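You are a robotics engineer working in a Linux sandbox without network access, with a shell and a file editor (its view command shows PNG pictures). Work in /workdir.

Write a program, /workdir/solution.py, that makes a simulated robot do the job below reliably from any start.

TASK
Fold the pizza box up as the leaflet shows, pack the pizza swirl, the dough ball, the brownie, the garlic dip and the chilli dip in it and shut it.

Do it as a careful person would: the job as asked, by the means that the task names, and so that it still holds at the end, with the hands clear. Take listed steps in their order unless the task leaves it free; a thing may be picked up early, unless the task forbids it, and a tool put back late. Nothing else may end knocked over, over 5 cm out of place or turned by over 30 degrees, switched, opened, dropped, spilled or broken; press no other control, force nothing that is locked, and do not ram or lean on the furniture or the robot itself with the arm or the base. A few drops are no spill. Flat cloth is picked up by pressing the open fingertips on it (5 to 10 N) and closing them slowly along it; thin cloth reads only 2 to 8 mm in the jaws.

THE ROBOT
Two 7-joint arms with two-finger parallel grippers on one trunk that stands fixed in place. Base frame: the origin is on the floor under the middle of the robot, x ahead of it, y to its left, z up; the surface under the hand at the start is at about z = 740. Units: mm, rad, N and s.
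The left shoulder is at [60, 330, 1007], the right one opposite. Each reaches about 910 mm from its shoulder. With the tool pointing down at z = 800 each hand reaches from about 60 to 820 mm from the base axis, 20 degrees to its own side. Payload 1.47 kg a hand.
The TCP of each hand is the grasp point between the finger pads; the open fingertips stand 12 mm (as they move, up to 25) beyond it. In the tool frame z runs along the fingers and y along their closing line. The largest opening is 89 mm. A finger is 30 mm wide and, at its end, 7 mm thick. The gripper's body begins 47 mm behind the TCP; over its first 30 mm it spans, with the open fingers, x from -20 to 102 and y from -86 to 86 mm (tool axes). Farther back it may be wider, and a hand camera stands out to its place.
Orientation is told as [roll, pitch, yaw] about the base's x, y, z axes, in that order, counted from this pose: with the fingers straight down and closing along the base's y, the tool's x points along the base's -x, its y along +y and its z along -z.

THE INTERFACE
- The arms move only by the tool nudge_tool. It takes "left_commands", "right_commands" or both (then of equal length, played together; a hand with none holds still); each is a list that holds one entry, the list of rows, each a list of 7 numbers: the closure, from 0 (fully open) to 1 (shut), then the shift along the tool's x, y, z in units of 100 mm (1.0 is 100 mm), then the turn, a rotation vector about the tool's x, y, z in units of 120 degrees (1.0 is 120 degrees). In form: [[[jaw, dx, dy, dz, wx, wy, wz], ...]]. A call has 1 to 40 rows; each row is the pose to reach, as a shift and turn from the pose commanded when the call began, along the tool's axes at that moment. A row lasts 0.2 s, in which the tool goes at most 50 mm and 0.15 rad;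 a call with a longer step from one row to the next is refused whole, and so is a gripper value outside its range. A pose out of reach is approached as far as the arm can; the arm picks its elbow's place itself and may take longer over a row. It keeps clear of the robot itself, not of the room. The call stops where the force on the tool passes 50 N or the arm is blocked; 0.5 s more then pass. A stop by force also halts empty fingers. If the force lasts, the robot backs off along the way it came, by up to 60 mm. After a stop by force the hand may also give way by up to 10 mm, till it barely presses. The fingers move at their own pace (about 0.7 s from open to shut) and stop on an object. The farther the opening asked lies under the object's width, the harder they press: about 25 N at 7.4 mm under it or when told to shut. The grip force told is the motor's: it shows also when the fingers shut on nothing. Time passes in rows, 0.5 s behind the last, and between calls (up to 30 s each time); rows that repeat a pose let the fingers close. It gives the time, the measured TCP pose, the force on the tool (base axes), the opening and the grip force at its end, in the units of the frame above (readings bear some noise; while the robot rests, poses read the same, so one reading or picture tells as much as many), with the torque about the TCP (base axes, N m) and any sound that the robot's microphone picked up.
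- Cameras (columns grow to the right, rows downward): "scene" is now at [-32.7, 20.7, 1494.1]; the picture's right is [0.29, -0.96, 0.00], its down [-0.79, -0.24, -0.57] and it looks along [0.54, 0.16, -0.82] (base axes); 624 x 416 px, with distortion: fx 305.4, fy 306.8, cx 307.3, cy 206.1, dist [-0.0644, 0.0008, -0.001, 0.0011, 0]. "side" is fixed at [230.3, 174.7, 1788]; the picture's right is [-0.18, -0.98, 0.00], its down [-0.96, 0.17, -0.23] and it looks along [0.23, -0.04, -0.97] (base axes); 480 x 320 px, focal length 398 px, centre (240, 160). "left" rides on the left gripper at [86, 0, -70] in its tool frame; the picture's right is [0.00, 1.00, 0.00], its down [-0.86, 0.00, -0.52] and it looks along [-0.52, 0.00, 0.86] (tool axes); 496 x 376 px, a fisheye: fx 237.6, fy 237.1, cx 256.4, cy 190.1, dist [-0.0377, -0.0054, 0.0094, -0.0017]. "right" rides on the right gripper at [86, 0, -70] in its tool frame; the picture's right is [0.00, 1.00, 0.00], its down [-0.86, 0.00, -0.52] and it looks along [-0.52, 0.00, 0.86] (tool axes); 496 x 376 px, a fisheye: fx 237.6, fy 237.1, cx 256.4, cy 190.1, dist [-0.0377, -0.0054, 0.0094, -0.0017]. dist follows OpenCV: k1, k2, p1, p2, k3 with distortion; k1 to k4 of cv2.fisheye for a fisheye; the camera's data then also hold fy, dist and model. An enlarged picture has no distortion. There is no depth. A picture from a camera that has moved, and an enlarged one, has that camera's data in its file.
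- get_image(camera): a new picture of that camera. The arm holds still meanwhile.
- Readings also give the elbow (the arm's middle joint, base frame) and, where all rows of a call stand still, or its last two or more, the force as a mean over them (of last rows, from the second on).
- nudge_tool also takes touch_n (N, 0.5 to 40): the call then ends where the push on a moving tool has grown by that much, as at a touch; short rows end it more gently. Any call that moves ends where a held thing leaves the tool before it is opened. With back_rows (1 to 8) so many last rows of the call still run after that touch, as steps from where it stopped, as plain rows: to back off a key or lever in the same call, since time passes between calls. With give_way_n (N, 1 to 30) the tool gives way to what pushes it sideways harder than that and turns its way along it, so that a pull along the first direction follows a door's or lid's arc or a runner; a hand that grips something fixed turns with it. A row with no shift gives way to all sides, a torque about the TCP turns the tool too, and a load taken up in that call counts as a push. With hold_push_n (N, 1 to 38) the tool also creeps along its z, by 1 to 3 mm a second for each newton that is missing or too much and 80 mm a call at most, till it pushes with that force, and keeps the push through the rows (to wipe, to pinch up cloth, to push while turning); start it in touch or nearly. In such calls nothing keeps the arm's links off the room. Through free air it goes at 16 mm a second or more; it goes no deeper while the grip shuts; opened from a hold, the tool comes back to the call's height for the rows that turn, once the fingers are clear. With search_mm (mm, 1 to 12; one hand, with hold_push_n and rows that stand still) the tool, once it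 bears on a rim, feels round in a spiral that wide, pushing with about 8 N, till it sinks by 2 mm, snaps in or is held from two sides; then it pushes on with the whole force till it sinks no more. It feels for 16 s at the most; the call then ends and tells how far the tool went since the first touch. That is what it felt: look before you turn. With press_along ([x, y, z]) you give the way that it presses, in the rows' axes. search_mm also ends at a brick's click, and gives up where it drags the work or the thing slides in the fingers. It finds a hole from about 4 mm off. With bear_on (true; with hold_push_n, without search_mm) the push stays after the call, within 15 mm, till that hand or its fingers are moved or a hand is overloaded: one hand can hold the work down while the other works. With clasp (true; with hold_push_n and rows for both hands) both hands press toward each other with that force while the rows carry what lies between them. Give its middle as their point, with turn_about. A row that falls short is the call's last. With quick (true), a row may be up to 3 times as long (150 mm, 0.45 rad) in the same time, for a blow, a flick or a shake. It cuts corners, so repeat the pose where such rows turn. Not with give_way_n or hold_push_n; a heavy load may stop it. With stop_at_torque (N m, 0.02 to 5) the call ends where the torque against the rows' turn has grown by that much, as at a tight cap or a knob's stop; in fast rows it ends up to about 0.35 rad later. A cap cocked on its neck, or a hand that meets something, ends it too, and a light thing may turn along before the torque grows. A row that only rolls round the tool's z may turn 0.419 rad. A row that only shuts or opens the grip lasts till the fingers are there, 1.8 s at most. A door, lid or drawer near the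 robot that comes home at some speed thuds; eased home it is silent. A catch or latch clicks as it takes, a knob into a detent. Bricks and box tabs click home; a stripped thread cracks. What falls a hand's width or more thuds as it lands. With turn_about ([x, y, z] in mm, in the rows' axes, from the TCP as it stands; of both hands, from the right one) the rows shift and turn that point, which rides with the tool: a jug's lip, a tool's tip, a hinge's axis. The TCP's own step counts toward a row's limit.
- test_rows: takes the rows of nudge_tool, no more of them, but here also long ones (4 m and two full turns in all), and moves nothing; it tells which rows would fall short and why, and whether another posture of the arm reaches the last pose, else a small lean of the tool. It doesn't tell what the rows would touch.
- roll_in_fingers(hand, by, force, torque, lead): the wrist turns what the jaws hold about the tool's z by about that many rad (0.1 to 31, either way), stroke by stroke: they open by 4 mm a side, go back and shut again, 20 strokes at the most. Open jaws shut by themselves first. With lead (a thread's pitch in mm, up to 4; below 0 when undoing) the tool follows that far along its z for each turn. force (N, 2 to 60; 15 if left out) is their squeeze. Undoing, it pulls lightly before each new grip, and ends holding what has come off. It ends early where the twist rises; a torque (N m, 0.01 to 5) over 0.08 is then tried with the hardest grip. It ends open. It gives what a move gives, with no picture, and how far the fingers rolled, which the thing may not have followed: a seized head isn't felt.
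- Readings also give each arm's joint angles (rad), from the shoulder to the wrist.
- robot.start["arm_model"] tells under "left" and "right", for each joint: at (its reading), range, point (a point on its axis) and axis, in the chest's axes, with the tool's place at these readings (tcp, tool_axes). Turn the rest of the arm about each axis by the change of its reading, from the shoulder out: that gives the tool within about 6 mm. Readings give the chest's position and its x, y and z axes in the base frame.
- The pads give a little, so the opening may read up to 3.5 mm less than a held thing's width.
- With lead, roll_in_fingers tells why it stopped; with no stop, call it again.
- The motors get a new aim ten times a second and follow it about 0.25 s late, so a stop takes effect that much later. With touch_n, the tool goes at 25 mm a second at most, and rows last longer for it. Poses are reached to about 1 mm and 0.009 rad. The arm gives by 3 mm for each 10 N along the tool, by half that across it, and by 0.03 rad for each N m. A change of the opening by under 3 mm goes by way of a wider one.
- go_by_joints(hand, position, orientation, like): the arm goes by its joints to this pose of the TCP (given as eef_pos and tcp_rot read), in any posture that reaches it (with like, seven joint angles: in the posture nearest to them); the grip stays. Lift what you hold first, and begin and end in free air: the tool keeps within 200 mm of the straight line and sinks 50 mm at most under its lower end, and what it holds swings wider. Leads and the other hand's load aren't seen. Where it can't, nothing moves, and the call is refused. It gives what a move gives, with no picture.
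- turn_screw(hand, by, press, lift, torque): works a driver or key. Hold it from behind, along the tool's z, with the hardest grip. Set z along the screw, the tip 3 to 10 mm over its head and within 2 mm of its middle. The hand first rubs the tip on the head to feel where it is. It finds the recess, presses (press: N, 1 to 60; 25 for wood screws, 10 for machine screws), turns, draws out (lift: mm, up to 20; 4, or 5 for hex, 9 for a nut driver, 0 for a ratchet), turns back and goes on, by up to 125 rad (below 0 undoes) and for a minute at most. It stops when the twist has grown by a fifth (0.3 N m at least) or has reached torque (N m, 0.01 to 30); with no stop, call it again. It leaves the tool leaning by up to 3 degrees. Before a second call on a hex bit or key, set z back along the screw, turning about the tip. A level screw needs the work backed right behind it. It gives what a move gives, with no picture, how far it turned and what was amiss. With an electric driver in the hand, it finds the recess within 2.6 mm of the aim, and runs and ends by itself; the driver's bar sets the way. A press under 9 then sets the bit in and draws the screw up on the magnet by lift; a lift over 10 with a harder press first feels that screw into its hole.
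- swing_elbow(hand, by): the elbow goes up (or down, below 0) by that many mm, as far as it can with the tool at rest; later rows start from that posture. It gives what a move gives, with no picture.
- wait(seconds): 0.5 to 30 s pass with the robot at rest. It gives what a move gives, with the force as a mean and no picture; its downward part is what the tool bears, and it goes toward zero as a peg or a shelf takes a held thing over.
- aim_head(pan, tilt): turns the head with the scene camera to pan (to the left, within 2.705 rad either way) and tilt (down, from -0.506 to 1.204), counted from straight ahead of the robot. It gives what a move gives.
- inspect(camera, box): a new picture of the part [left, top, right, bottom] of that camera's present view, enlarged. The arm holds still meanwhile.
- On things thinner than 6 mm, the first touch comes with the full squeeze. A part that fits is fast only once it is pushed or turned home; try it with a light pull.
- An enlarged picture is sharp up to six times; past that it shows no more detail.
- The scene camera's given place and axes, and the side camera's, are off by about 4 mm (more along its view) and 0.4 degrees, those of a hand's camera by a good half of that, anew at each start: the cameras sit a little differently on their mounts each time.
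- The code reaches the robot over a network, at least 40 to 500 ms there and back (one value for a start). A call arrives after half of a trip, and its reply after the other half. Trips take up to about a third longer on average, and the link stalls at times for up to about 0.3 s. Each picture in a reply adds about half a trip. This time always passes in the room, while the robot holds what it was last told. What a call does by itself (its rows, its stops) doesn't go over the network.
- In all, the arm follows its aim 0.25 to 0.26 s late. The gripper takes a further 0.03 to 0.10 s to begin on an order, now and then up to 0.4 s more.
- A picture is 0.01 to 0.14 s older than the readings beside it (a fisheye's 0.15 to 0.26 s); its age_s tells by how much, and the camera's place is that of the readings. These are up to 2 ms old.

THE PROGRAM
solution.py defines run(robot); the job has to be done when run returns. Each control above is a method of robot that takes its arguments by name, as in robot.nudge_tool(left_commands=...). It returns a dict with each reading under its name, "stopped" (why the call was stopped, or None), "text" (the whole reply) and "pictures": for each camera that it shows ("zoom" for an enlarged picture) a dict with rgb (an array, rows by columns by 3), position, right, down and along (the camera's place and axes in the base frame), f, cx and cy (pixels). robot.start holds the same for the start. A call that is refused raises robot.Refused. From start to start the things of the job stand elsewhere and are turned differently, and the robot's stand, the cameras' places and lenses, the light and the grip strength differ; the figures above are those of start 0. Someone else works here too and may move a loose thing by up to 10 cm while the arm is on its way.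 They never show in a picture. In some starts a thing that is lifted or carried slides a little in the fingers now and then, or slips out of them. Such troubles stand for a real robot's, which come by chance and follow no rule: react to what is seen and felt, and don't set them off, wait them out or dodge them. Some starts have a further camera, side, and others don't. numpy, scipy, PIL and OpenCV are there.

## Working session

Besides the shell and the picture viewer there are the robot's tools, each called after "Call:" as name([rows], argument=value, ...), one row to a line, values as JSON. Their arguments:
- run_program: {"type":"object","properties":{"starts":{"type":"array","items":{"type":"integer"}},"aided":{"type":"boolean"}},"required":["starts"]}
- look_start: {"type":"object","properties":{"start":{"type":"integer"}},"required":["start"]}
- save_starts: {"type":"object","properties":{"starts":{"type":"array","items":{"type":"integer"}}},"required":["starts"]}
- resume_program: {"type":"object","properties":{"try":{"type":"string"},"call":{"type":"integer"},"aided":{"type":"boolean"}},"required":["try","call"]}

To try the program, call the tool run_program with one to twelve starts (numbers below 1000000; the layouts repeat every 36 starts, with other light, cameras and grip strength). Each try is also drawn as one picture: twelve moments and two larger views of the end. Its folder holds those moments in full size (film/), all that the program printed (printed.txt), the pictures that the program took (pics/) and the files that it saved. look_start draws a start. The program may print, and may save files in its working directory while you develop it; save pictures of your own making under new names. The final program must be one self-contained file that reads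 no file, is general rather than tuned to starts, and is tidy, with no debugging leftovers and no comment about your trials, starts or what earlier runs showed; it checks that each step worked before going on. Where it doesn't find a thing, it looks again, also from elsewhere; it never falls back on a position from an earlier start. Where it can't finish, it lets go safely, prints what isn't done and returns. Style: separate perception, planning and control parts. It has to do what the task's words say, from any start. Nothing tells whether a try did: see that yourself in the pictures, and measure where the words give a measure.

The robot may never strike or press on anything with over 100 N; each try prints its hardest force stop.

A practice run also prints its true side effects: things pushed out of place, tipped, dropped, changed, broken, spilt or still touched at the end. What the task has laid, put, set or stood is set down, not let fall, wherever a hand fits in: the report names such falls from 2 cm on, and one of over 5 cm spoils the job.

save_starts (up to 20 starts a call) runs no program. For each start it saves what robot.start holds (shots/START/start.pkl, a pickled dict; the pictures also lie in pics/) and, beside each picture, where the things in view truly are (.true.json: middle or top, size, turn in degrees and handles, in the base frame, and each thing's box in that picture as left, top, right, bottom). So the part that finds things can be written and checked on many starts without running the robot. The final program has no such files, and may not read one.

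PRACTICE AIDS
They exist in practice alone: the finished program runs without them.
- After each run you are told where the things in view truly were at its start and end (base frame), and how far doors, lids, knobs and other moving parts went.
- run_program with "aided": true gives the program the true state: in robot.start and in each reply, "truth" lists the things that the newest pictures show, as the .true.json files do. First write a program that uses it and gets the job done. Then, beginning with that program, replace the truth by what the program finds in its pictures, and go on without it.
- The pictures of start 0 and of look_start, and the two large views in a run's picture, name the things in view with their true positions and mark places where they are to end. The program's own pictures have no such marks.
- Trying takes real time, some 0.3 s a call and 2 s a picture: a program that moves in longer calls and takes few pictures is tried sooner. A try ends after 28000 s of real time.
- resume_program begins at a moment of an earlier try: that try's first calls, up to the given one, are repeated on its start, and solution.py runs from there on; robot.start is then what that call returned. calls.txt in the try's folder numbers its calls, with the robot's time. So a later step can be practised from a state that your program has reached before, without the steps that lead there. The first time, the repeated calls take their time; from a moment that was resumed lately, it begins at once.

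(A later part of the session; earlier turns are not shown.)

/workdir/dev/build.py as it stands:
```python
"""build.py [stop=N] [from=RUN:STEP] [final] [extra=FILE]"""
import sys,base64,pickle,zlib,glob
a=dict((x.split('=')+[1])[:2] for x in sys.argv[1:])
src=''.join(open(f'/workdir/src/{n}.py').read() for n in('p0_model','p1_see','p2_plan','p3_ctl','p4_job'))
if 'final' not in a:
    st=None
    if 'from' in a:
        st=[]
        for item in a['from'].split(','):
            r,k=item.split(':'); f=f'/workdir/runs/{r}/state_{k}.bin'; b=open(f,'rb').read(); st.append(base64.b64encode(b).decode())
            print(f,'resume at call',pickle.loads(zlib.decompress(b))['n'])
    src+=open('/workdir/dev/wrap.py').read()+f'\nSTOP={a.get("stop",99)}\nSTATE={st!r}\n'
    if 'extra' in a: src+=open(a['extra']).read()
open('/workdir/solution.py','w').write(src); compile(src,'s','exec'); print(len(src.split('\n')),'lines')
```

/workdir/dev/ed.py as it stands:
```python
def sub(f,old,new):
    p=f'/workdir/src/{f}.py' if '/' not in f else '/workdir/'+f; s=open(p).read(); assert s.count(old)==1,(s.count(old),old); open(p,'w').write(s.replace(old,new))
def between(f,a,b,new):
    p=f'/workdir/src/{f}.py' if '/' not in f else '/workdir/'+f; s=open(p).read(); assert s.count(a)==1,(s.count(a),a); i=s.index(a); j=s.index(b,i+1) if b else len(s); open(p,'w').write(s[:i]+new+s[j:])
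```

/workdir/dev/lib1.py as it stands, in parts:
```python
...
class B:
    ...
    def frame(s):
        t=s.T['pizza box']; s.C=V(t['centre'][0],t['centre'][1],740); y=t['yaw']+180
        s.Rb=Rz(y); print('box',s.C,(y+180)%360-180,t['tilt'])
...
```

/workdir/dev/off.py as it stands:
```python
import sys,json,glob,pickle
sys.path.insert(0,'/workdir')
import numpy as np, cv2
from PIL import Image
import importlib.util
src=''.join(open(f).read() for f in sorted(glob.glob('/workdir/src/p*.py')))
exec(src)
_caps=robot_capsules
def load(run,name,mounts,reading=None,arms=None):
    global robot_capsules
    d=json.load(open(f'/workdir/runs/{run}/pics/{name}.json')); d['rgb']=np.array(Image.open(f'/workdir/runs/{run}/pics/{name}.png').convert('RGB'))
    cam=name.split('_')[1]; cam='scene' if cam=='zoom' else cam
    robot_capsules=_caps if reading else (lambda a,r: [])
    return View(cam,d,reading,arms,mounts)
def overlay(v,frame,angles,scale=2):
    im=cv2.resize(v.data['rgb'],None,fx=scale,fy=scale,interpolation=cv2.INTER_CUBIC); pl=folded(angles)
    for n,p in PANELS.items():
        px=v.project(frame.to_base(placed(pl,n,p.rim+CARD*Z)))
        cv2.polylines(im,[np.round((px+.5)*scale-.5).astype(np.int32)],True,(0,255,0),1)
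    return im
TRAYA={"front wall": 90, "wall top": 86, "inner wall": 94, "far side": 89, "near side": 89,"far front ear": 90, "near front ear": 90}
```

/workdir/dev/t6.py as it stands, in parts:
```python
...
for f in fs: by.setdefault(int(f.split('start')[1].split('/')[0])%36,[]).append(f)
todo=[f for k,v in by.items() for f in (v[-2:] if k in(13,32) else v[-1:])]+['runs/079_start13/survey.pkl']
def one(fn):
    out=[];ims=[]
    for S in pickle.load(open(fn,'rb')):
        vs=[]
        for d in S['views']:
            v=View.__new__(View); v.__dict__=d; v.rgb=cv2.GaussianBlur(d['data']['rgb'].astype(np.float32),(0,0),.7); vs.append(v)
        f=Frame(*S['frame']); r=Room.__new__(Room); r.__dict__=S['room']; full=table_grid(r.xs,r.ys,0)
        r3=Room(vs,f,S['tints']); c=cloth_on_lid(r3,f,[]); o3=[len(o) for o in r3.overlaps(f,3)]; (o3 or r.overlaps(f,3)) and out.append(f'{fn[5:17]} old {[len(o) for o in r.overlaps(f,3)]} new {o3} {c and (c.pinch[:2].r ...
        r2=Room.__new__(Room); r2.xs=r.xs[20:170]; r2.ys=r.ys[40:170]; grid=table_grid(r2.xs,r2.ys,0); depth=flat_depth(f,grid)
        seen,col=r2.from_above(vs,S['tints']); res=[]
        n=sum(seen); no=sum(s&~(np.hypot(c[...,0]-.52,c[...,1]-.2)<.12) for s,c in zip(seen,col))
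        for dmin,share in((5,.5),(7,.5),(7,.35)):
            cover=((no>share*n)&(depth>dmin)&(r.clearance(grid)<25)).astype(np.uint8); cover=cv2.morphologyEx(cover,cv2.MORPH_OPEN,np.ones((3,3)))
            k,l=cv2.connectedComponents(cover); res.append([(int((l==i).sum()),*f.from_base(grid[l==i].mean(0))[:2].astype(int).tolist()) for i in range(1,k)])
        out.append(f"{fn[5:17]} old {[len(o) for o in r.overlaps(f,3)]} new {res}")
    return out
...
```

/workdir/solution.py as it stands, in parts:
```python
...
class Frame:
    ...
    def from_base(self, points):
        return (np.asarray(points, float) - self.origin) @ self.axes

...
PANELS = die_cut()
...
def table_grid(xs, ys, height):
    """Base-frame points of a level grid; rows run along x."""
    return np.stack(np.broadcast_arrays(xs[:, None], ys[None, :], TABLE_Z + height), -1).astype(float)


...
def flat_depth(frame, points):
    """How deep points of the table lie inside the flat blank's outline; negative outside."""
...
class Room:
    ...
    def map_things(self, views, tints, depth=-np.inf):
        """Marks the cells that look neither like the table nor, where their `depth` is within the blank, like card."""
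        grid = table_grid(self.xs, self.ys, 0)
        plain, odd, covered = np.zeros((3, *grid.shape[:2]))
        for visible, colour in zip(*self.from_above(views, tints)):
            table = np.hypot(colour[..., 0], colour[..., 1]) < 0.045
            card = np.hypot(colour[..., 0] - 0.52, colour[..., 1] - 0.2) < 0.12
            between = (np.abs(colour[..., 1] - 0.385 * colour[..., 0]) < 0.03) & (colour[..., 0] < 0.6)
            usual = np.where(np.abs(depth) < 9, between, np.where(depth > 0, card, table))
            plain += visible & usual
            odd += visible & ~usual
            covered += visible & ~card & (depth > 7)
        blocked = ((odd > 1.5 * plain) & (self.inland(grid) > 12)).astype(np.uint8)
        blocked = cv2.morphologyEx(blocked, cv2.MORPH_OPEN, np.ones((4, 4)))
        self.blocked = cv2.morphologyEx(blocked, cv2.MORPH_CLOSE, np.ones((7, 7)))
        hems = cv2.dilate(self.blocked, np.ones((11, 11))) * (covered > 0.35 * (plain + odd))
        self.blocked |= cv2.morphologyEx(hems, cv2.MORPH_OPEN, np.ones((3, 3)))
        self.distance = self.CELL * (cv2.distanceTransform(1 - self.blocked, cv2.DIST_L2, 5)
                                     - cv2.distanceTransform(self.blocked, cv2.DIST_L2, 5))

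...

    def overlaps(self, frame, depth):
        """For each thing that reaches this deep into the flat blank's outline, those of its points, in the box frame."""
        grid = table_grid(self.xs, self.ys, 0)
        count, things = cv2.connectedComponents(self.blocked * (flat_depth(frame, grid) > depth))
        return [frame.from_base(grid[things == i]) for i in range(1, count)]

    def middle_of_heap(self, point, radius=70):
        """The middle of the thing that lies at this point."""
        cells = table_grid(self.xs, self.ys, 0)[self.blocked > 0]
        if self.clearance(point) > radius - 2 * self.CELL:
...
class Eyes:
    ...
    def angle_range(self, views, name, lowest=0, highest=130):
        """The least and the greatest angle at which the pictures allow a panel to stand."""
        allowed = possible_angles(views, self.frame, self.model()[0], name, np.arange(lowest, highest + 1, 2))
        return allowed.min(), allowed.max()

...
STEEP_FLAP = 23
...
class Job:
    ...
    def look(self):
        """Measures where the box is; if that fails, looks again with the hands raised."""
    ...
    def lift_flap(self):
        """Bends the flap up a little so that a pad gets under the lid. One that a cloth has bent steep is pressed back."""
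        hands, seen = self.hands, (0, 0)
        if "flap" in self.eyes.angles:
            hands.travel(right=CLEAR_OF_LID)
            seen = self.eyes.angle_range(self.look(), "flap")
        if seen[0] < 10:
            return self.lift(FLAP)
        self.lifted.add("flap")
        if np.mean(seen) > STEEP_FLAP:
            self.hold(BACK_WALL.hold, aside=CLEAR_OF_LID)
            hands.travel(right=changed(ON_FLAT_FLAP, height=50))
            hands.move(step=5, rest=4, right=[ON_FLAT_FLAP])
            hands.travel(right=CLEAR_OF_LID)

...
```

```bash
cd /workdir; python - <<'EOF'
exec(open('/workdir/dev/ed.py').read())
sub('p1_see','self.blocked |= cv2.morphologyEx(hems','self.hems = cv2.morphologyEx(hems')
between('p1_see','''    def overlaps(self''','''        return [frame.from_base(grid[things''','''    def overlaps(self, frame, depth):
        """For each thing that reaches this deep into the flat blank's outline, those of its points, in the box frame.

        On the narrow wings, a hem counts that hides the card in only some of the pictures.
        """
        grid = table_grid(self.xs, self.ys, 0)
        on_wings = abs(frame.from_base(grid)[..., 0]) > PANELS["far wing"].hinge[0]
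        count, things = cv2.connectedComponents((self.blocked | self.hems * on_wings) * (flat_depth(frame, grid) > depth))
''')
sub('p4_job','hands, seen = self.hands, (0, 0)','hands, angle = self.hands, 0')
sub('p4_job','''            seen = self.eyes.angle_range(self.look(), "flap")
        if seen[0] < 10:''','''            angle = self.eyes.angle_range(self.look(), "flap")[0]
        if angle < 10:''')
sub('p4_job','np.mean(seen) > STEEP_FLAP','angle > STEEP_FLAP')
sub('dev/t6.py',"for k,v in by.items() for f in","for k,v in by.items() if k in(13,19,21,26,27,28,31,32) for f in")
EOF
export OMP_NUM_THREADS=1; python dev/t6.py; python dev/build.py final; diff dev/solution_087.py solution.py
```

```text
1953 lines
485c485
<         plain, odd = np.zeros(grid.shape[:2]), np.zeros(grid.shape[:2])
---
>         plain, odd, covered = np.zeros((3, *grid.shape[:2]))
492a493
>             covered += visible & ~card & (depth > 7)
495a497,498
>         hems = cv2.dilate(self.blocked, np.ones((11, 11))) * (covered > 0.35 * (plain + odd))
>         self.hems = cv2.morphologyEx(hems, cv2.MORPH_OPEN, np.ones((3, 3)))
530c533,536
<         """For each thing that reaches this deep into the flat blank's outline, those of its points, in the box frame."""
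---
>         """For each thing that reaches this deep into the flat blank's outline, those of its points, in the box frame.
> 
>         On the narrow wings, a hem counts that hides the card in only some of the pictures.
>         """
532c538,539
<         count, things = cv2.connectedComponents(self.blocked * (flat_depth(frame, grid) > depth))
---
>         on_wings = abs(frame.from_base(grid)[..., 0]) > PANELS["far wing"].hinge[0]
>         count, things = cv2.connectedComponents((self.blocked | self.hems * on_wings) * (flat_depth(frame, grid) > depth))
538c545
<         if self.clearance(point) > radius / 2:
---
>         if self.clearance(point) > radius - 2 * self.CELL:
799a807,809
> STEEP_FLAP = 23
> ON_FLAT_FLAP = pose((0, -361, CARD), -180)
> 
1061,1062c1071
< CLOTH_LAG = 25.0
< CLOTH_TOLERANCE = 27.0
---
> CLOTH_TOLERANCE = 37.0
1065c1074
< Parking = namedtuple("Parking", "place goal home yaw")
---
> Parking = namedtuple("Parking", "place home yaw")
1076c1085
<         return next((p for p in parkings if abs(frame.from_base(p.goal)[0] - points[:, 0].mean()) < 65), None)
---
>         return next((p for p in parkings if abs(frame.from_base(p.home)[0] - points[:, 0].mean()) < 65), None)
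1079c1088
<     overlap = max((o for o in overlaps if len(o) > 5 and o[:, 1].min() < -300), key=len, default=None)
---
>     overlap = max((o for o in overlaps if len(o) > 5 and o[:, 1].min() < -285), key=len, default=None)
1087,1088c1096,1097
<     parking = parking_of(overlap) or Parking(frame.to_base(spot - (reach - spot[1] + CLOTH_SLACK) * Y),
<                                              frame.to_base(vec(spot[0], middle[1], 0)), frame.to_base(middle), frame.yaw)
---
>     place, home = spot - (reach - spot[1] + CLOTH_SLACK) * Y, vec(np.clip(middle[0], spot[0] - 18, spot[0] + 18), middle[1], 0)
>     parking = parking_of(overlap) or Parking(frame.to_base(place), frame.to_base(home), frame.yaw)
1096,1101c1105,1108
<     """The draw that a cloth still needs after it was drawn to its goal; none if its middle lies at home."""
<     middle = room.middle_of_heap(parking.goal)
<     way = parking.home - middle
<     if np.linalg.norm(way) < CLOTH_TOLERANCE:
<         return []
<     return [parking._replace(place=middle, goal=parking.home + CLOTH_LAG * unit(way))]
---
>     """The draw that a cloth still needs if it has trailed far behind the fingers on its way home."""
>     homeward = turn(Z, parking.yaw) @ Y
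>     lag = (parking.home - room.middle_of_heap(parking.home)) @ homeward
>     return [parking._replace(place=parking.home - min(lag, 70) * homeward)] if lag > CLOTH_TOLERANCE else []
1647,1648c1654,1655
<         place, back = map(self.eyes.frame.from_base, (cloth.parking.place, cloth.parking.goal))
<         with hands.pinching(cloth.pinch, place, back):
---
>         place, home = map(self.eyes.frame.from_base, cloth.parking[:2])
>         with hands.pinching(cloth.pinch, place, home):
1658,1661c1665,1668
<         for _ in range(3 * len(self.parked)):
<             place, goal, _, yaw = self.parked[-1]
<             self.hands.draw_cloth(pinch_at(frame.from_base(place), yaw - frame.yaw), frame.from_base(goal))
<             self.parked[-1] = self.parked[-1]._replace(place=goal)
---
>         for _ in range(2 * len(self.parked)):
>             place, home, yaw = self.parked[-1]
>             self.hands.draw_cloth(pinch_at(frame.from_base(place), yaw - frame.yaw), frame.from_base(home))
>             self.parked[-1] = Parking(home, home, yaw)
1780c1787,1788
<         """Bends the flap up a little, unless it is bent already, so that a pad gets under the lid."""
---
>         """Bends the flap up a little so that a pad gets under the lid. One that a cloth has bent steep is pressed back."""
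>         hands, angle = self.hands, 0
1782,1786c1790,1799
<             self.hands.travel(right=CLEAR_OF_LID)
<             if self.eyes.angle_range(self.look(), "flap")[0] >= 10:
<                 self.lifted.add("flap")
<                 return
<         self.lift(FLAP)
---
>             hands.travel(right=CLEAR_OF_LID)
>             angle = self.eyes.angle_range(self.look(), "flap")[0]
>         if angle < 10:
>             return self.lift(FLAP)
>         self.lifted.add("flap")
>         if angle > STEEP_FLAP:
>             self.hold(BACK_WALL.hold, aside=CLEAR_OF_LID)
>             hands.travel(right=changed(ON_FLAT_FLAP, height=50))
>             hands.move(step=5, rest=4, right=[ON_FLAT_FLAP])
>             hands.travel(right=CLEAR_OF_LID)
multiprocessing.pool.RemoteTraceback: 
"""
Traceback (most recent call last):
  File "/workdir/dev/t6.py", line 14, in one
    r3=Room(vs,f,S['tints']); c=cloth_on_lid(r3,f,[]); o3=[len(o) for o in r3.overlaps(f,3)]; (o3 or r.overlaps(f,3)) and out.append(f'{fn[5:17]} old {[len(o) for o in r.overlaps(f,3)]} new {o3} {c and (c.pinch[:2].round(),c.hold is not None,c.parking.place[:2].round(),c.parking.home[:2].round())}'); continue
                                                                                                                                                                        ~~~~~~~~~~^^^^^
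  File "<string>", line 539, in overlaps
AttributeError: 'Room' object has no attribute 'hems'
"""

The above exception was the direct cause of the following exception:

Traceback (most recent call last):
  File "/workdir/dev/t6.py", line 24, in <module>
    for o in p.map(one,todo,1): o and print('\n'.join(o))
             ~~~~~^^^^^^^^^^^^
AttributeError: 'Room' object has no attribute 'hems'
```

```bash
cd /workdir; sed -i "s/r.__dict__=S\['room'\];/r.__dict__=S['room']; r.hems=0*r.blocked;/" dev/t6.py; OMP_NUM_THREADS=1 python dev/t6.py; for d in runs/087_*; do echo $d $(stat -c %y $d/pics/002*.png | head -1 | cut -c12-19) $(stat -c %y $d/film.png | cut -c12-19); done; grep -h "== 2[01]" runs/07[34]_start*/out.txt | head -8;  grep -h "== " runs/080_start21/out.txt | tail -1
```

```text
080_start19/ old [18] new [18] (array([  18., -399.]), False, array([ 630., -340.]), array([ 613., -259.]))
080_start21/ old [164] new [172] (array([   2., -399.]), False, array([ 625., -330.]), array([ 557., -214.]))
078_start26/ old [6, 26] new [7, 26] (array([  34., -399.]), False, array([ 555., -410.]), array([ 519., -320.]))
081_start32/ old [15, 462] new [13, 473] (array([  45., -318.]), True, array([ 492., -453.]), array([ 501., -222.]))
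081_start32/ old [4, 354] new [4, 356] (array([  45., -337.]), True, array([ 492., -432.]), array([ 518., -219.]))
081_start68/ old [25, 465] new [25, 479] (array([  45., -321.]), True, array([ 492., -452.]), array([ 504., -218.]))
081_start68/ old [5, 382] new [5, 382] (array([   2., -340.]), True, array([ 487., -440.]), array([ 502., -233.]))
081_start68/ old [4] new [4] None
081_start13/ old [257, 26] new [255, 18] (array([  29., -354.]), True, array([ 308., -519.]), array([ 335., -351.]))
081_start13/ old [9, 22] new [9, 55] (array([ 146., -342.]), False, array([ 449., -474.]), array([ 498., -324.]))
081_start13/ old [6] new [6] (array([   6., -399.]), False, array([ 308., -463.]), array([ 324., -382.]))
081_start49/ old [262, 12] new [267, 24] (array([  29., -351.]), True, array([ 307., -522.]), array([ 336., -349.]))
081_start49/ old [19] new [19, 65] (array([ 138., -345.]), False, array([ 440., -483.]), array([ 494., -322.]))
081_start49/ old [] new [46] (array([ 138., -345.]), False, array([ 440., -485.]), array([ 493., -330.]))
081_start27/ old [128] new [128] (array([ -30., -399.]), False, array([ 676., -334.]), array([ 605., -217.]))
074_start103 old [6] new [6] (array([ -10., -399.]), False, array([ 353., -314.]), array([ 337., -235.]))
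079_start13/ old [257, 26] new [257, 19] (array([  29., -354.]), True, array([ 307., -519.]), array([ 335., -351.]))
079_start13/ old [42] new [66] (array([ 138., -345.]), False, array([ 440., -477.]), array([ 493., -322.]))
079_start13/ old [33] new [64] (array([ 138., -345.]), False, array([ 433., -475.]), array([ 486., -323.]))
runs/087_start120 00:00:00 00:00:00
runs/087_start121 00:00:00 00:00:00
runs/087_start122 00:00:00 00:00:00
runs/087_start123 00:00:00 00:00:00
runs/087_start124 00:00:00 00:00:00
runs/087_start125 00:00:00 00:00:00
runs/087_start127 00:00:00 00:00:00
runs/087_start129 00:00:00 00:00:00
runs/087_start170 00:00:00 00:00:00
runs/087_start171 00:00:00 00:00:00
runs/087_start175 00:00:00 00:00:00
runs/087_start176 00:00:00 00:00:00
== 20 pack the chilli dip (call 422, t=779, real 1356)
== 21 shut the lid (call 445, t=813, real 1409)
== 20 pack the chilli dip (call 441, t=762, real 1349)
== 21 shut the lid (call 464, t=795, real 1395)
== 20 pack the chilli dip (call 452, t=749, real 1356)
== 21 shut the lid (call 475, t=779, real 1401)
== 20 pack the chilli dip (call 448, t=780, real 1363)
== 21 shut the lid (call 471, t=812, real 1414)
== 21 put the cloth back (call 544, t=1069, real 1560)
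```

Call:
run_program(starts=[157,212,207,163], aided=false)

```text
start 157: the program ran to its end; ended at 1279 s after 701 calls; force stops 0; side effects: none; picture: runs/088_start157/film.png
truly, at the start (base frame, mm): pizza box middle [413.0, 51.0, 741.0], turned 167.0 degrees; pizza swirl middle [550.0, 451.0, 761.0], turned -101.0 degrees; pizza box inside top [413.0, 49.0, 743.0], turned 167.0 degrees; dough ball middle [456.0, 469.0, 764.0], turned -61.0 degrees; brownie middle [363.0, 486.0, 760.0], turned -93.0 degrees; garlic dip middle [489.0, 383.0, 762.0], turned 79.0 degrees; chilli dip middle [394.0, 401.0, 762.0], turned 99.0 degrees; pizza box left side middle [528.0, 24.0, 741.0], turned to -0.0 degrees (shut 90.0, open 0.0); pizza box back wall middle [386.0, -69.0, 742.0], turned to 0.0 degrees (shut 90.0, open 0.0); pizza box left back ear middle [501.0, -95.0, 742.0], turned to 0.0 degrees (shut 90.0, open 0.0); pizza box front wall middle [441.0, 171.0, 742.0], turned to 0.1 degrees (shut 90.0, open 0.0); white serving board middle [449.0, 429.0, 745.0], turned 79.0 degrees; pizza box left front ear middle [556.0, 144.0, 742.0], turned to 0.1 degrees (shut 90.0, open 0.0); pizza box right side middle [298.0, 77.0, 741.0], turned to 0.0 degrees (shut 90.0, open 0.0); pizza box wall top middle [448.0, 200.0, 742.0], turned to -0.0 degrees (shut 90.0, open 0.0); pizza box inner wall middle [454.0, 229.0, 742.0], turned to -0.0 degrees (shut 90.0, open 0.0)
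truly, at the end (base frame, mm): pizza box middle [428.0, 91.0, 741.0], turned 180.0 degrees; pizza box inside top [428.0, 90.0, 743.0], turned 180.0 degrees; brownie middle [429.0, 124.0, 753.0], turned -90.0 degrees; garlic dip middle [377.0, 126.0, 755.0], turned 68.0 degrees; chilli dip middle [481.0, 124.0, 755.0], turned 87.0 degrees; pizza box wall top middle [429.0, 185.0, 795.0], turned to 84.0 degrees (shut 90.0, open 0.0); pizza box front wall middle [429.0, 188.0, 768.0], turned to 89.5 degrees (shut 90.0, open 0.0); pizza box inner wall middle [429.0, 181.0, 769.0], turned to 96.1 degrees (shut 90.0, open 0.0); pizza box lid flap middle [429.0, 177.0, 767.0], turned to 84.8 degrees (shut 90.0, open 0.0); pizza box left front ear middle [491.0, 184.0, 768.0], turned to 89.6 degrees (shut 90.0, open 0.0); pizza box back wall middle [427.0, -6.0, 768.0], turned to 87.8 degrees (shut 90.0, open 0.0); pizza box right back ear middle [365.0, -1.0, 768.0], turned to 89.7 degrees (shut 90.0, open 0.0); pizza box left back ear middle [489.0, -3.0, 768.0], turned to 89.7 degrees (shut 90.0, open 0.0); pizza box lid middle [428.0, 84.0, 792.0], turned to 94.0 degrees (shut 90.0, open 0.0); white serving board middle [449.0, 429.0, 745.0], turned 79.0 degrees; pizza box right lid wing middle [343.0, 88.0, 771.0], turned to 95.9 degrees (shut 90.0, open 0.0)
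truly, parts that move: pizza box left side turns from 90 (shut) to 0 (open) degrees: -0 at the start, -0 to 158.1 on the way, 89 at the end; pizza box back wall turns from 90 (shut) to 0 (open) degrees: 0 at the start, -0.1 to 90.5 on the way, 87.8 at the end; pizza box left back ear turns from 90 (shut) to 0 (open) degrees: 0 at the start, -68.5 to 154.4 on the way, 89.7 at the end; pizza box front wall turns from 90 (shut) to 0 (open) degrees: 0.1 at the start, -0.1 to 90.5 on the way, 89.5 at the end; pizza box left front ear turns from 90 (shut) to 0 (open) degrees: 0.1 at the start, -68.5 to 149.9 on the way, 89.6 at the end; pizza box right side turns from 90 (shut) to 0 (open) degrees: 0 at the start, 0 to 152.6 on the way, 89.6 at the end; pizza box wall top turns from 90 (shut) to 0 (open) degrees: -0 at the start, -0 to 85.5 on the way, 84 at the end; pizza box inner wall turns from 90 (shut) to 0 (open) degrees: -0 at the start, -0 to 115.9 on the way, 96.1 at the end
Trying again to get the cloth off the blank: the cloth is not between the fingers
Trying again to pack the garlic dip: the garlic dip is not between the fingers
The box is folded, packed and shut.

start 212: the program ran to its end; ended at 445 s after 289 calls; force stops 0; side effects: none; picture: runs/088_start212/film.png
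truly, at the start (base frame, mm): pizza box middle [482.0, 163.0, 741.0], turned 177.0 degrees; pizza swirl middle [474.0, 575.0, 761.0], turned -85.0 degrees; pizza box inside top [482.0, 161.0, 743.0], turned 177.0 degrees; dough ball middle [379.0, 567.0, 764.0], turned -45.0 degrees; brownie middle [285.0, 559.0, 760.0], turned -77.0 degrees; garlic dip middle [434.0, 493.0, 762.0], turned 95.0 degrees; chilli dip middle [338.0, 486.0, 762.0], turned 115.0 degrees; pizza box back wall middle [476.0, 40.0, 742.0], turned to 0.1 degrees (shut 90.0, open 0.0); pizza box lid middle [469.0, -78.0, 743.0], turned to 0.7 degrees (shut 90.0, open 0.0); pizza box right back ear middle [358.0, 46.0, 742.0], turned to 0.0 degrees (shut 90.0, open 0.0); pizza box left back ear middle [593.0, 34.0, 741.0], turned to 0.0 degrees (shut 90.0, open 0.0); pizza box right lid wing middle [361.0, -76.0, 743.0], turned to -0.0 degrees (shut 90.0, open 0.0); pizza box left lid wing middle [577.0, -87.0, 743.0], turned to -0.0 degrees (shut 90.0, open 0.0); pizza box right side middle [364.0, 169.0, 741.0], turned to 0.0 degrees (shut 90.0, open 0.0); pizza box left side middle [600.0, 157.0, 741.0], turned to 0.0 degrees (shut 90.0, open 0.0); pizza box lid flap middle [464.0, -191.0, 744.0], turned to 0.0 degrees (shut 90.0, open 0.0)
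truly, at the end (base frame, mm): pizza box middle [473.0, 149.0, 742.0], turned 179.0 degrees; pizza swirl middle [474.0, 575.0, 761.0], turned -85.0 degrees; pizza box inside top [473.0, 147.0, 744.0], turned 179.0 degrees; dough ball middle [379.0, 567.0, 764.0], turned -45.0 degrees; brownie middle [285.0, 559.0, 760.0], turned -77.0 degrees; garlic dip middle [434.0, 493.0, 762.0], turned 95.0 degrees; chilli dip middle [338.0, 486.0, 762.0], turned 115.0 degrees; red-striped towel middle [488.0, -235.0, 764.0]; pizza box lid middle [471.0, -92.0, 744.0], turned to 3.1 degrees (shut 90.0, open 0.0); pizza box lid flap middle [469.0, -205.0, 748.0], turned to 3.2 degrees (shut 90.0, open 0.0); pizza box left lid wing middle [578.0, -97.0, 745.0], turned to 4.1 degrees (shut 90.0, open 0.0); pizza box right lid wing middle [363.0, -94.0, 744.0], turned to -0.0 degrees (shut 90.0, open 0.0); pizza box back wall middle [472.0, 26.0, 742.0], turned to -2.0 degrees (shut 90.0, open 0.0); pizza box left back ear middle [590.0, 25.0, 744.0], turned to 1.2 degrees (shut 90.0, open 0.0); yellow cloth middle [318.0, -252.0, 759.0]; pizza box right back ear middle [354.0, 28.0, 743.0], turned to 0.1 degrees (shut 90.0, open 0.0)
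truly, parts that move: pizza box back wall turns from 90 (shut) to 0 (open) degrees: 0.1 at the start, -4.1 to 1.7 on the way, -2 at the end; pizza box lid turns from 90 (shut) to 0 (open) degrees: 0.7 at the start, 0.1 to 20.7 on the way, 3.1 at the end; pizza box right back ear turns from 90 (shut) to 0 (open) degrees: 0 at the start, 0 to 0.1 on the way, 0.1 at the end; pizza box left back ear turns from 90 (shut) to 0 (open) degrees: 0 at the start, 0 to 2.9 on the way, 1.2 at the end; pizza box right lid wing turns from 90 (shut) to 0 (open) degrees: -0 at the start, -0 to -0 on the way, -0 at the end; pizza box left lid wing turns from 90 (shut) to 0 (open) degrees: -0 at the start, -0 to 14.9 on the way, 4.1 at the end; pizza box right side turns from 90 (shut) to 0 (open) degrees: 0 at the start, 0 to 0 on the way, 0 at the end; pizza box left side turns from 90 (shut) to 0 (open) degrees: 0 at the start, 0 to 1.2 on the way, 1.2 at the end
Trying again to get the cloth off the blank: the cloth is not between the fingers
Trying again to get the cloth off the blank: the cloth is not between the fingers
Trying again to get the cloth off the blank: the cloth is not between the fingers
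Trying again to get the cloth off the blank: the cloth is caught on the card
Could not get the cloth off the blank: the cloth is caught on the card
Not done: get the cloth off the blank; fold up the far side; fold up the near side; fold in the near back ear; fold in the far back ear; fold in the far front ear; fold in the near front ear; fold up the front wall; lock the front wall over the ears; get the lid's edge off the table; fold up the back wall; fold up the far wing; fold up the flap; fold up the near wing; pack the pizza swirl; pack the dough ball; pack the brownie; pack the garlic dip; pack the chilli dip; shut the lid; put the cloth back

start 207: the program ran to its end; ended at 909 s after 561 calls; force stops 0; side effects: none; picture: runs/088_start207/film.png
truly, at the start (base frame, mm): pizza box middle [468.0, 181.0, 742.0], turned -155.0 degrees; pizza swirl middle [454.0, 508.0, 761.0], turned 90.0 degrees; pizza box inside top [469.0, 179.0, 743.0], turned -155.0 degrees; dough ball middle [549.0, 508.0, 764.0], turned 130.0 degrees; brownie middle [644.0, 509.0, 760.0], turned 98.0 degrees; garlic dip middle [501.0, 586.0, 762.0], turned -90.0 degrees; chilli dip middle [597.0, 587.0, 762.0], turned -70.0 degrees; pizza box right back ear middle [413.0, 20.0, 742.0], turned to 0.0 degrees (shut 90.0, open 0.0); pizza box back wall middle [521.0, 69.0, 742.0], turned to -0.0 degrees (shut 90.0, open 0.0); pizza box right lid wing middle [474.0, -87.0, 742.0], turned to -0.0 degrees (shut 90.0, open 0.0); pizza box right side middle [361.0, 131.0, 742.0], turned to -0.0 degrees (shut 90.0, open 0.0); pizza box lid middle [571.0, -38.0, 742.0], turned to 0.5 degrees (shut 90.0, open 0.0); pizza box left back ear middle [627.0, 120.0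, 742.0], turned to -0.0 degrees (shut 90.0, open 0.0); pizza box left lid wing middle [670.0, 5.0, 742.0], turned to -0.0 degrees (shut 90.0, open 0.0); pizza box left side middle [575.0, 231.0, 742.0], turned to -0.0 degrees (shut 90.0, open 0.0); pizza box inner wall middle [391.0, 346.0, 742.0], turned to -0.0 degrees (shut 90.0, open 0.0)
truly, at the end (base frame, mm): pizza box middle [420.0, 262.0, 741.0], turned 172.0 degrees; pizza swirl middle [449.0, 220.0, 754.0], turned 57.0 degrees; pizza box inside top [420.0, 260.0, 743.0], turned 172.0 degrees; dough ball middle [379.0, 229.0, 757.0], turned 103.0 degrees; brownie middle [427.0, 293.0, 753.0], turned 82.0 degrees; garlic dip middle [372.0, 301.0, 755.0], turned -127.0 degrees; chilli dip middle [478.0, 287.0, 755.0], turned -103.0 degrees; pizza box wall top middle [432.0, 355.0, 795.0], turned to 84.1 degrees (shut 90.0, open 0.0); pizza box right front ear middle [370.0, 363.0, 768.0], turned to 89.6 degrees (shut 90.0, open 0.0); pizza box front wall middle [433.0, 358.0, 768.0], turned to 89.5 degrees (shut 90.0, open 0.0); pizza box inner wall middle [432.0, 351.0, 769.0], turned to 95.4 degrees (shut 90.0, open 0.0); pizza box lid flap middle [431.0, 346.0, 767.0], turned to 85.5 degrees (shut 90.0, open 0.0); pizza box left front ear middle [494.0, 346.0, 768.0], turned to 89.6 degrees (shut 90.0, open 0.0); pizza box lid middle [419.0, 255.0, 792.0], turned to 93.9 degrees (shut 90.0, open 0.0); pizza box right lid wing middle [335.0, 269.0, 771.0], turned to 95.7 degrees (shut 90.0, open 0.0); pizza box right side middle [329.0, 274.0, 768.0], turned to 89.6 degrees (shut 90.0, open 0.0)
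truly, parts that move: pizza box right back ear turns from 90 (shut) to 0 (open) degrees: 0 at the start, -57.9 to 157.2 on the way, 89.7 at the end; pizza box back wall turns from 90 (shut) to 0 (open) degrees: -0 at the start, -0.1 to 90.5 on the way, 87.7 at the end; pizza box right lid wing turns from 90 (shut) to 0 (open) degrees: -0 at the start, -0 to 165.8 on the way, 95.7 at the end; pizza box right side turns from 90 (shut) to 0 (open) degrees: -0 at the start, -0 to 154.9 on the way, 89.6 at the end; pizza box lid turns from 90 (shut) to 0 (open) degrees: 0.5 at the start, -0.2 to 93.9 on the way, 93.9 at the end; pizza box left back ear turns from 90 (shut) to 0 (open) degrees: -0 at the start, -65.4 to 153.2 on the way, 89.7 at the end; pizza box left lid wing turns from 90 (shut) to 0 (open) degrees: -0 at the start, -0.1 to 161.2 on the way, 93.5 at the end; pizza box left side turns from 90 (shut) to 0 (open) degrees: -0 at the start, -0 to 157.1 on the way, 88.9 at the end
Trying again to pack the pizza swirl: the pizza swirl is not between the fingers
The box is folded, packed and shut.

start 163: the program ran to its end; ended at 932 s after 534 calls; force stops 0; side effects: none; picture: runs/088_start163/film.png
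truly, at the start (base frame, mm): pizza box middle [617.0, 192.0, 741.0], turned 179.0 degrees; pizza swirl middle [450.0, 495.0, 761.0], turned 93.0 degrees; pizza box inside top [617.0, 190.0, 743.0], turned 179.0 degrees; dough ball middle [545.0, 499.0, 764.0], turned 133.0 degrees; brownie middle [640.0, 504.0, 760.0], turned 101.0 degrees; garlic dip middle [493.0, 575.0, 762.0], turned -87.0 degrees; chilli dip middle [589.0, 579.0, 762.0], turned -67.0 degrees; pizza box right back ear middle [498.0, 70.0, 741.0], turned to 0.0 degrees (shut 90.0, open 0.0); pizza box right lid wing middle [507.0, -52.0, 741.0], turned to 0.0 degrees (shut 90.0, open 0.0); pizza box back wall middle [616.0, 68.0, 741.0], turned to -0.0 degrees (shut 90.0, open 0.0); pizza box lid middle [615.0, -50.0, 741.0], turned to 0.0 degrees (shut 90.0, open 0.0); pizza box right side middle [499.0, 193.0, 741.0], turned to 0.0 degrees (shut 90.0, open 0.0); pizza box right front ear middle [501.0, 315.0, 741.0], turned to -0.0 degrees (shut 90.0, open 0.0); white serving board middle [543.0, 539.0, 745.0], turned -87.0 degrees; pizza box lid flap middle [614.0, -163.0, 741.0], turned to 0.0 degrees (shut 90.0, open 0.0); pizza box inner wall middle [619.0, 374.0, 741.0], turned to -0.0 degrees (shut 90.0, open 0.0)
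truly, at the end (base frame, mm): pizza box middle [420.0, 210.0, 741.0], turned 173.0 degrees; pizza swirl middle [448.0, 172.0, 754.0], turned 62.0 degrees; pizza box inside top [419.0, 208.0, 743.0], turned 173.0 degrees; dough ball middle [379.0, 178.0, 757.0], turned 106.0 degrees; brownie middle [424.0, 241.0, 753.0], turned 83.0 degrees; garlic dip middle [371.0, 250.0, 755.0], turned -54.0 degrees; chilli dip middle [472.0, 237.0, 755.0], turned -30.0 degrees; pizza box wall top middle [431.0, 303.0, 794.0], turned to 92.5 degrees (shut 90.0, open 0.0); pizza box front wall middle [431.0, 306.0, 768.0], turned to 89.5 degrees (shut 90.0, open 0.0); pizza box inner wall middle [430.0, 299.0, 768.0], turned to 87.0 degrees (shut 90.0, open 0.0); pizza box lid flap middle [430.0, 294.0, 766.0], turned to 85.2 degrees (shut 90.0, open 0.0); pizza box back wall middle [408.0, 113.0, 768.0], turned to 87.8 degrees (shut 90.0, open 0.0); pizza box left front ear middle [493.0, 295.0, 768.0], turned to 89.6 degrees (shut 90.0, open 0.0); pizza box right back ear middle [347.0, 125.0, 768.0], turned to 89.5 degrees (shut 90.0, open 0.0); pizza box left back ear middle [470.0, 110.0, 768.0], turned to 89.5 degrees (shut 90.0, open 0.0); pizza box lid middle [419.0, 203.0, 791.0], turned to 94.2 degrees (shut 90.0, open 0.0)
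truly, parts that move: pizza box right back ear turns from 90 (shut) to 0 (open) degrees: 0 at the start, -59 to 160.9 on the way, 89.5 at the end; pizza box right lid wing turns from 90 (shut) to 0 (open) degrees: 0 at the start, 0 to 163.8 on the way, 95.5 at the end; pizza box back wall turns from 90 (shut) to 0 (open) degrees: -0 at the start, -0.1 to 90.5 on the way, 87.8 at the end; pizza box lid turns from 90 (shut) to 0 (open) degrees: 0 at the start, -0.3 to 94.2 on the way, 94.2 at the end; pizza box right side turns from 90 (shut) to 0 (open) degrees: 0 at the start, 0 to 155 on the way, 90.1 at the end; pizza box right front ear turns from 90 (shut) to 0 (open) degrees: -0 at the start, -59.1 to 150.8 on the way, 89.6 at the end; pizza box lid flap turns from 90 (shut) to 0 (open) degrees: 0 at the start, 0 to 100.6 on the way, 85.2 at the end; pizza box inner wall turns from 90 (shut) to 0 (open) degrees: -0 at the start, -0 to 108.7 on the way, 87 at the end
The box is folded, packed and shut.
```

Call:
run_program(starts=[108,109,110,111,112,113,114,115,116,117,118,119], aided=false)

```text
start 108: the program ran to its end; ended at 858 s after 454 calls; force stops 0; side effects: none; picture: runs/089_start108/film.png
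truly, at the start (base frame, mm): pizza box middle [399.0, 62.0, 741.0], turned 172.0 degrees; pizza swirl middle [441.0, 377.0, 761.0], turned 86.0 degrees; pizza box inside top [399.0, 61.0, 743.0], turned 172.0 degrees; dough ball middle [535.0, 371.0, 764.0], turned 126.0 degrees; brownie middle [630.0, 364.0, 760.0], turned 94.0 degrees; garlic dip middle [492.0, 452.0, 762.0], turned -94.0 degrees; chilli dip middle [588.0, 445.0, 762.0], turned -74.0 degrees; white serving board middle [538.0, 411.0, 745.0], turned -94.0 degrees; pizza box inner wall middle [426.0, 243.0, 741.0], turned to -0.0 degrees (shut 90.0, open 0.0); pizza box back wall middle [381.0, -59.0, 741.0], turned to -0.0 degrees (shut 90.0, open 0.0); pizza box wall top middle [422.0, 214.0, 741.0], turned to -0.0 degrees (shut 90.0, open 0.0); pizza box right side middle [283.0, 80.0, 741.0], turned to 0.0 degrees (shut 90.0, open 0.0); pizza box right front ear middle [301.0, 201.0, 741.0], turned to -0.0 degrees (shut 90.0, open 0.0); pizza box left side middle [516.0, 45.0, 741.0], turned to 0.0 degrees (shut 90.0, open 0.0); pizza box front wall middle [418.0, 184.0, 741.0], turned to -0.0 degrees (shut 90.0, open 0.0); pizza box right back ear middle [265.0, -41.0, 741.0], turned to 0.0 degrees (shut 90.0, open 0.0)
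truly, at the end (base frame, mm): pizza box middle [427.0, 111.0, 741.0], turned 179.0 degrees; pizza swirl middle [458.0, 75.0, 754.0], turned 78.0 degrees; pizza box inside top [427.0, 109.0, 743.0], turned 179.0 degrees; dough ball middle [391.0, 77.0, 757.0], turned 120.0 degrees; brownie middle [431.0, 143.0, 753.0], turned 89.0 degrees; garlic dip middle [376.0, 146.0, 755.0], turned -110.0 degrees; chilli dip middle [481.0, 143.0, 755.0], turned -87.0 degrees; pizza box wall top middle [428.0, 204.0, 794.0], turned to 92.1 degrees (shut 90.0, open 0.0); pizza box front wall middle [428.0, 207.0, 768.0], turned to 89.5 degrees (shut 90.0, open 0.0); pizza box inner wall middle [428.0, 200.0, 768.0], turned to 87.2 degrees (shut 90.0, open 0.0); pizza box lid flap middle [428.0, 196.0, 766.0], turned to 85.4 degrees (shut 90.0, open 0.0); pizza box right front ear middle [366.0, 205.0, 768.0], turned to 89.6 degrees (shut 90.0, open 0.0); pizza box left front ear middle [490.0, 203.0, 768.0], turned to 89.6 degrees (shut 90.0, open 0.0); pizza box back wall middle [425.0, 13.0, 768.0], turned to 87.8 degrees (shut 90.0, open 0.0); pizza box right back ear middle [363.0, 18.0, 768.0], turned to 89.5 degrees (shut 90.0, open 0.0); pizza box left back ear middle [487.0, 16.0, 768.0], turned to 89.5 degrees (shut 90.0, open 0.0)
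truly, parts that move: pizza box inner wall turns from 90 (shut) to 0 (open) degrees: -0 at the start, -0 to 109.8 on the way, 87.2 at the end; pizza box back wall turns from 90 (shut) to 0 (open) degrees: -0 at the start, -0.1 to 90.5 on the way, 87.8 at the end; pizza box wall top turns from 90 (shut) to 0 (open) degrees: -0 at the start, -0 to 97.6 on the way, 92.1 at the end; pizza box right side turns from 90 (shut) to 0 (open) degrees: 0 at the start, 0 to 154.5 on the way, 90.1 at the end; pizza box right front ear turns from 90 (shut) to 0 (open) degrees: -0 at the start, -57.3 to 151 on the way, 89.6 at the end; pizza box left side turns from 90 (shut) to 0 (open) degrees: 0 at the start, 0 to 157.9 on the way, 90.2 at the end; pizza box front wall turns from 90 (shut) to 0 (open) degrees: -0 at the start, -0.1 to 90.5 on the way, 89.5 at the end; pizza box right back ear turns from 90 (shut) to 0 (open) degrees: 0 at the start, -57.2 to 155.2 on the way, 89.5 at the end
The box is folded, packed and shut.

start 109: the program ran to its end; ended at 791 s after 468 calls; force stops 0; side effects: none; picture: runs/089_start109/film.png
truly, at the start (base frame, mm): pizza box middle [437.0, 176.0, 741.0], turned 177.0 degrees; pizza swirl middle [548.0, 581.0, 761.0], turned -82.0 degrees; pizza box inside top [436.0, 174.0, 743.0], turned 177.0 degrees; dough ball middle [454.0, 567.0, 764.0], turned -42.0 degrees; brownie middle [360.0, 554.0, 760.0], turned -74.0 degrees; garlic dip middle [513.0, 497.0, 762.0], turned 98.0 degrees; chilli dip middle [418.0, 483.0, 762.0], turned 118.0 degrees; white serving board middle [460.0, 528.0, 745.0], turned 98.0 degrees; pizza box inner wall middle [446.0, 358.0, 741.0], turned to -0.0 degrees (shut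 90.0, open 0.0); pizza box wall top middle [444.0, 329.0, 741.0], turned to -0.0 degrees (shut 90.0, open 0.0); pizza box front wall middle [443.0, 299.0, 741.0], turned to -0.0 degrees (shut 90.0, open 0.0); pizza box back wall middle [430.0, 53.0, 741.0], turned to -0.0 degrees (shut 90.0, open 0.0); pizza box right back ear middle [312.0, 59.0, 741.0], turned to 0.0 degrees (shut 90.0, open 0.0); pizza box right front ear middle [325.0, 304.0, 741.0], turned to -0.0 degrees (shut 90.0, open 0.0); pizza box left front ear middle [561.0, 292.0, 741.0], turned to -0.0 degrees (shut 90.0, open 0.0); pizza box lid middle [424.0, -65.0, 741.0], turned to 0.0 degrees (shut 90.0, open 0.0)
truly, at the end (base frame, mm): pizza box middle [496.0, 211.0, 741.0], turned 171.0 degrees; pizza swirl middle [524.0, 169.0, 754.0], turned -37.0 degrees; pizza box inside top [496.0, 209.0, 743.0], turned 171.0 degrees; dough ball middle [454.0, 180.0, 757.0], turned -82.0 degrees; brownie middle [503.0, 240.0, 753.0], turned -99.0 degrees; garlic dip middle [450.0, 252.0, 755.0], turned 70.0 degrees; chilli dip middle [553.0, 235.0, 755.0], turned 87.0 degrees; pizza box wall top middle [510.0, 303.0, 795.0], turned to 88.5 degrees (shut 90.0, open 0.0); pizza box front wall middle [511.0, 306.0, 768.0], turned to 89.5 degrees (shut 90.0, open 0.0); pizza box inner wall middle [510.0, 299.0, 769.0], turned to 90.8 degrees (shut 90.0, open 0.0); pizza box lid flap middle [509.0, 295.0, 766.0], turned to 85.6 degrees (shut 90.0, open 0.0); pizza box left front ear middle [572.0, 294.0, 768.0], turned to 89.6 degrees (shut 90.0, open 0.0); pizza box right front ear middle [449.0, 312.0, 768.0], turned to 89.6 degrees (shut 90.0, open 0.0); pizza box back wall middle [482.0, 114.0, 768.0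], turned to 87.7 degrees (shut 90.0, open 0.0); pizza box left back ear middle [544.0, 109.0, 768.0], turned to 89.5 degrees (shut 90.0, open 0.0); pizza box right back ear middle [421.0, 127.0, 768.0], turned to 89.5 degrees (shut 90.0, open 0.0)
truly, parts that move: pizza box inner wall turns from 90 (shut) to 0 (open) degrees: -0 at the start, -0 to 108.3 on the way, 90.8 at the end; pizza box wall top turns from 90 (shut) to 0 (open) degrees: -0 at the start, -0 to 92.4 on the way, 88.5 at the end; pizza box front wall turns from 90 (shut) to 0 (open) degrees: -0 at the start, -0.1 to 90.4 on the way, 89.5 at the end; pizza box back wall turns from 90 (shut) to 0 (open) degrees: -0 at the start, -0.1 to 90.5 on the way, 87.7 at the end; pizza box right back ear turns from 90 (shut) to 0 (open) degrees: 0 at the start, -53.4 to 156.5 on the way, 89.5 at the end; pizza box right front ear turns from 90 (shut) to 0 (open) degrees: -0 at the start, -53.4 to 151 on the way, 89.6 at the end; pizza box left front ear turns from 90 (shut) to 0 (open) degrees: -0 at the start, -68.1 to 160.6 on the way, 89.6 at the end; pizza box lid turns from 90 (shut) to 0 (open) degrees: 0 at the start, -0.2 to 94.1 on the way, 94.1 at the end
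The box is folded, packed and shut.

start 110: the program ran to its end; ended at 759 s after 445 calls; force stops 0; side effects: none; picture: runs/089_start110/film.png
truly, at the start (base frame, mm): pizza box middle [477.0, 122.0, 741.0], turned -178.0 degrees; pizza swirl middle [457.0, 438.0, 761.0], turned 77.0 degrees; pizza box inside top [477.0, 120.0, 743.0], turned -178.0 degrees; dough ball middle [549.0, 417.0, 764.0], turned 117.0 degrees; brownie middle [642.0, 397.0, 760.0], turned 85.0 degrees; garlic dip middle [520.0, 504.0, 762.0], turned -103.0 degrees; chilli dip middle [613.0, 483.0, 762.0], turned -83.0 degrees; pizza box back wall middle [481.0, -1.0, 741.0], turned to -0.0 degrees (shut 90.0, open 0.0); pizza box left back ear middle [599.0, 3.0, 741.0], turned to 0.0 degrees (shut 90.0, open 0.0); pizza box lid middle [484.0, -119.0, 741.0], turned to 0.0 degrees (shut 90.0, open 0.0); pizza box left side middle [595.0, 126.0, 741.0], turned to 0.0 degrees (shut 90.0, open 0.0); pizza box left lid wing middle [592.0, -119.0, 741.0], turned to 0.0 degrees (shut 90.0, open 0.0); pizza box right back ear middle [363.0, -4.0, 741.0], turned to 0.0 degrees (shut 90.0, open 0.0); pizza box right side middle [359.0, 119.0, 741.0], turned to 0.0 degrees (shut 90.0, open 0.0); pizza box right lid wing middle [377.0, -126.0, 741.0], turned to 0.0 degrees (shut 90.0, open 0.0); white serving board middle [558.0, 456.0, 745.0], turned -103.0 degrees
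truly, at the end (base frame, mm): pizza box middle [426.0, 160.0, 741.0], turned 172.0 degrees; pizza swirl middle [454.0, 119.0, 754.0], turned 55.0 degrees; pizza box inside top [426.0, 158.0, 743.0], turned 172.0 degrees; dough ball middle [386.0, 130.0, 757.0], turned 99.0 degrees; brownie middle [433.0, 190.0, 753.0], turned 83.0 degrees; garlic dip middle [378.0, 200.0, 755.0], turned -131.0 degrees; chilli dip middle [481.0, 186.0, 755.0], turned -106.0 degrees; pizza box wall top middle [438.0, 252.0, 795.0], turned to 84.8 degrees (shut 90.0, open 0.0); pizza box front wall middle [439.0, 256.0, 768.0], turned to 89.5 degrees (shut 90.0, open 0.0); pizza box inner wall middle [438.0, 249.0, 769.0], turned to 94.8 degrees (shut 90.0, open 0.0); pizza box lid flap middle [437.0, 244.0, 767.0], turned to 85.4 degrees (shut 90.0, open 0.0); pizza box right front ear middle [377.0, 261.0, 768.0], turned to 89.6 degrees (shut 90.0, open 0.0); pizza box left front ear middle [500.0, 244.0, 768.0], turned to 89.6 degrees (shut 90.0, open 0.0); pizza box back wall middle [413.0, 63.0, 768.0], turned to 87.7 degrees (shut 90.0, open 0.0); pizza box right back ear middle [351.0, 76.0, 768.0], turned to 89.7 degrees (shut 90.0, open 0.0); pizza box left back ear middle [475.0, 59.0, 768.0], turned to 89.7 degrees (shut 90.0, open 0.0)
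truly, parts that move: pizza box back wall turns from 90 (shut) to 0 (open) degrees: -0 at the start, -0.1 to 90.5 on the way, 87.7 at the end; pizza box left back ear turns from 90 (shut) to 0 (open) degrees: 0 at the start, -68.1 to 154.9 on the way, 89.7 at the end; pizza box lid turns from 90 (shut) to 0 (open) degrees: 0 at the start, -0.2 to 94 on the way, 94 at the end; pizza box left side turns from 90 (shut) to 0 (open) degrees: 0 at the start, 0 to 158 on the way, 88.9 at the end; pizza box left lid wing turns from 90 (shut) to 0 (open) degrees: 0 at the start, 0 to 163.3 on the way, 94.8 at the end; pizza box right back ear turns from 90 (shut) to 0 (open) degrees: 0 at the start, -54.6 to 159 on the way, 89.7 at the end; pizza box right side turns from 90 (shut) to 0 (open) degrees: 0 at the start, 0 to 153.7 on the way, 88.9 at the end; pizza box right lid wing turns from 90 (shut) to 0 (open) degrees: 0 at the start, -0.1 to 164.3 on the way, 95.5 at the end
The box is folded, packed and shut.

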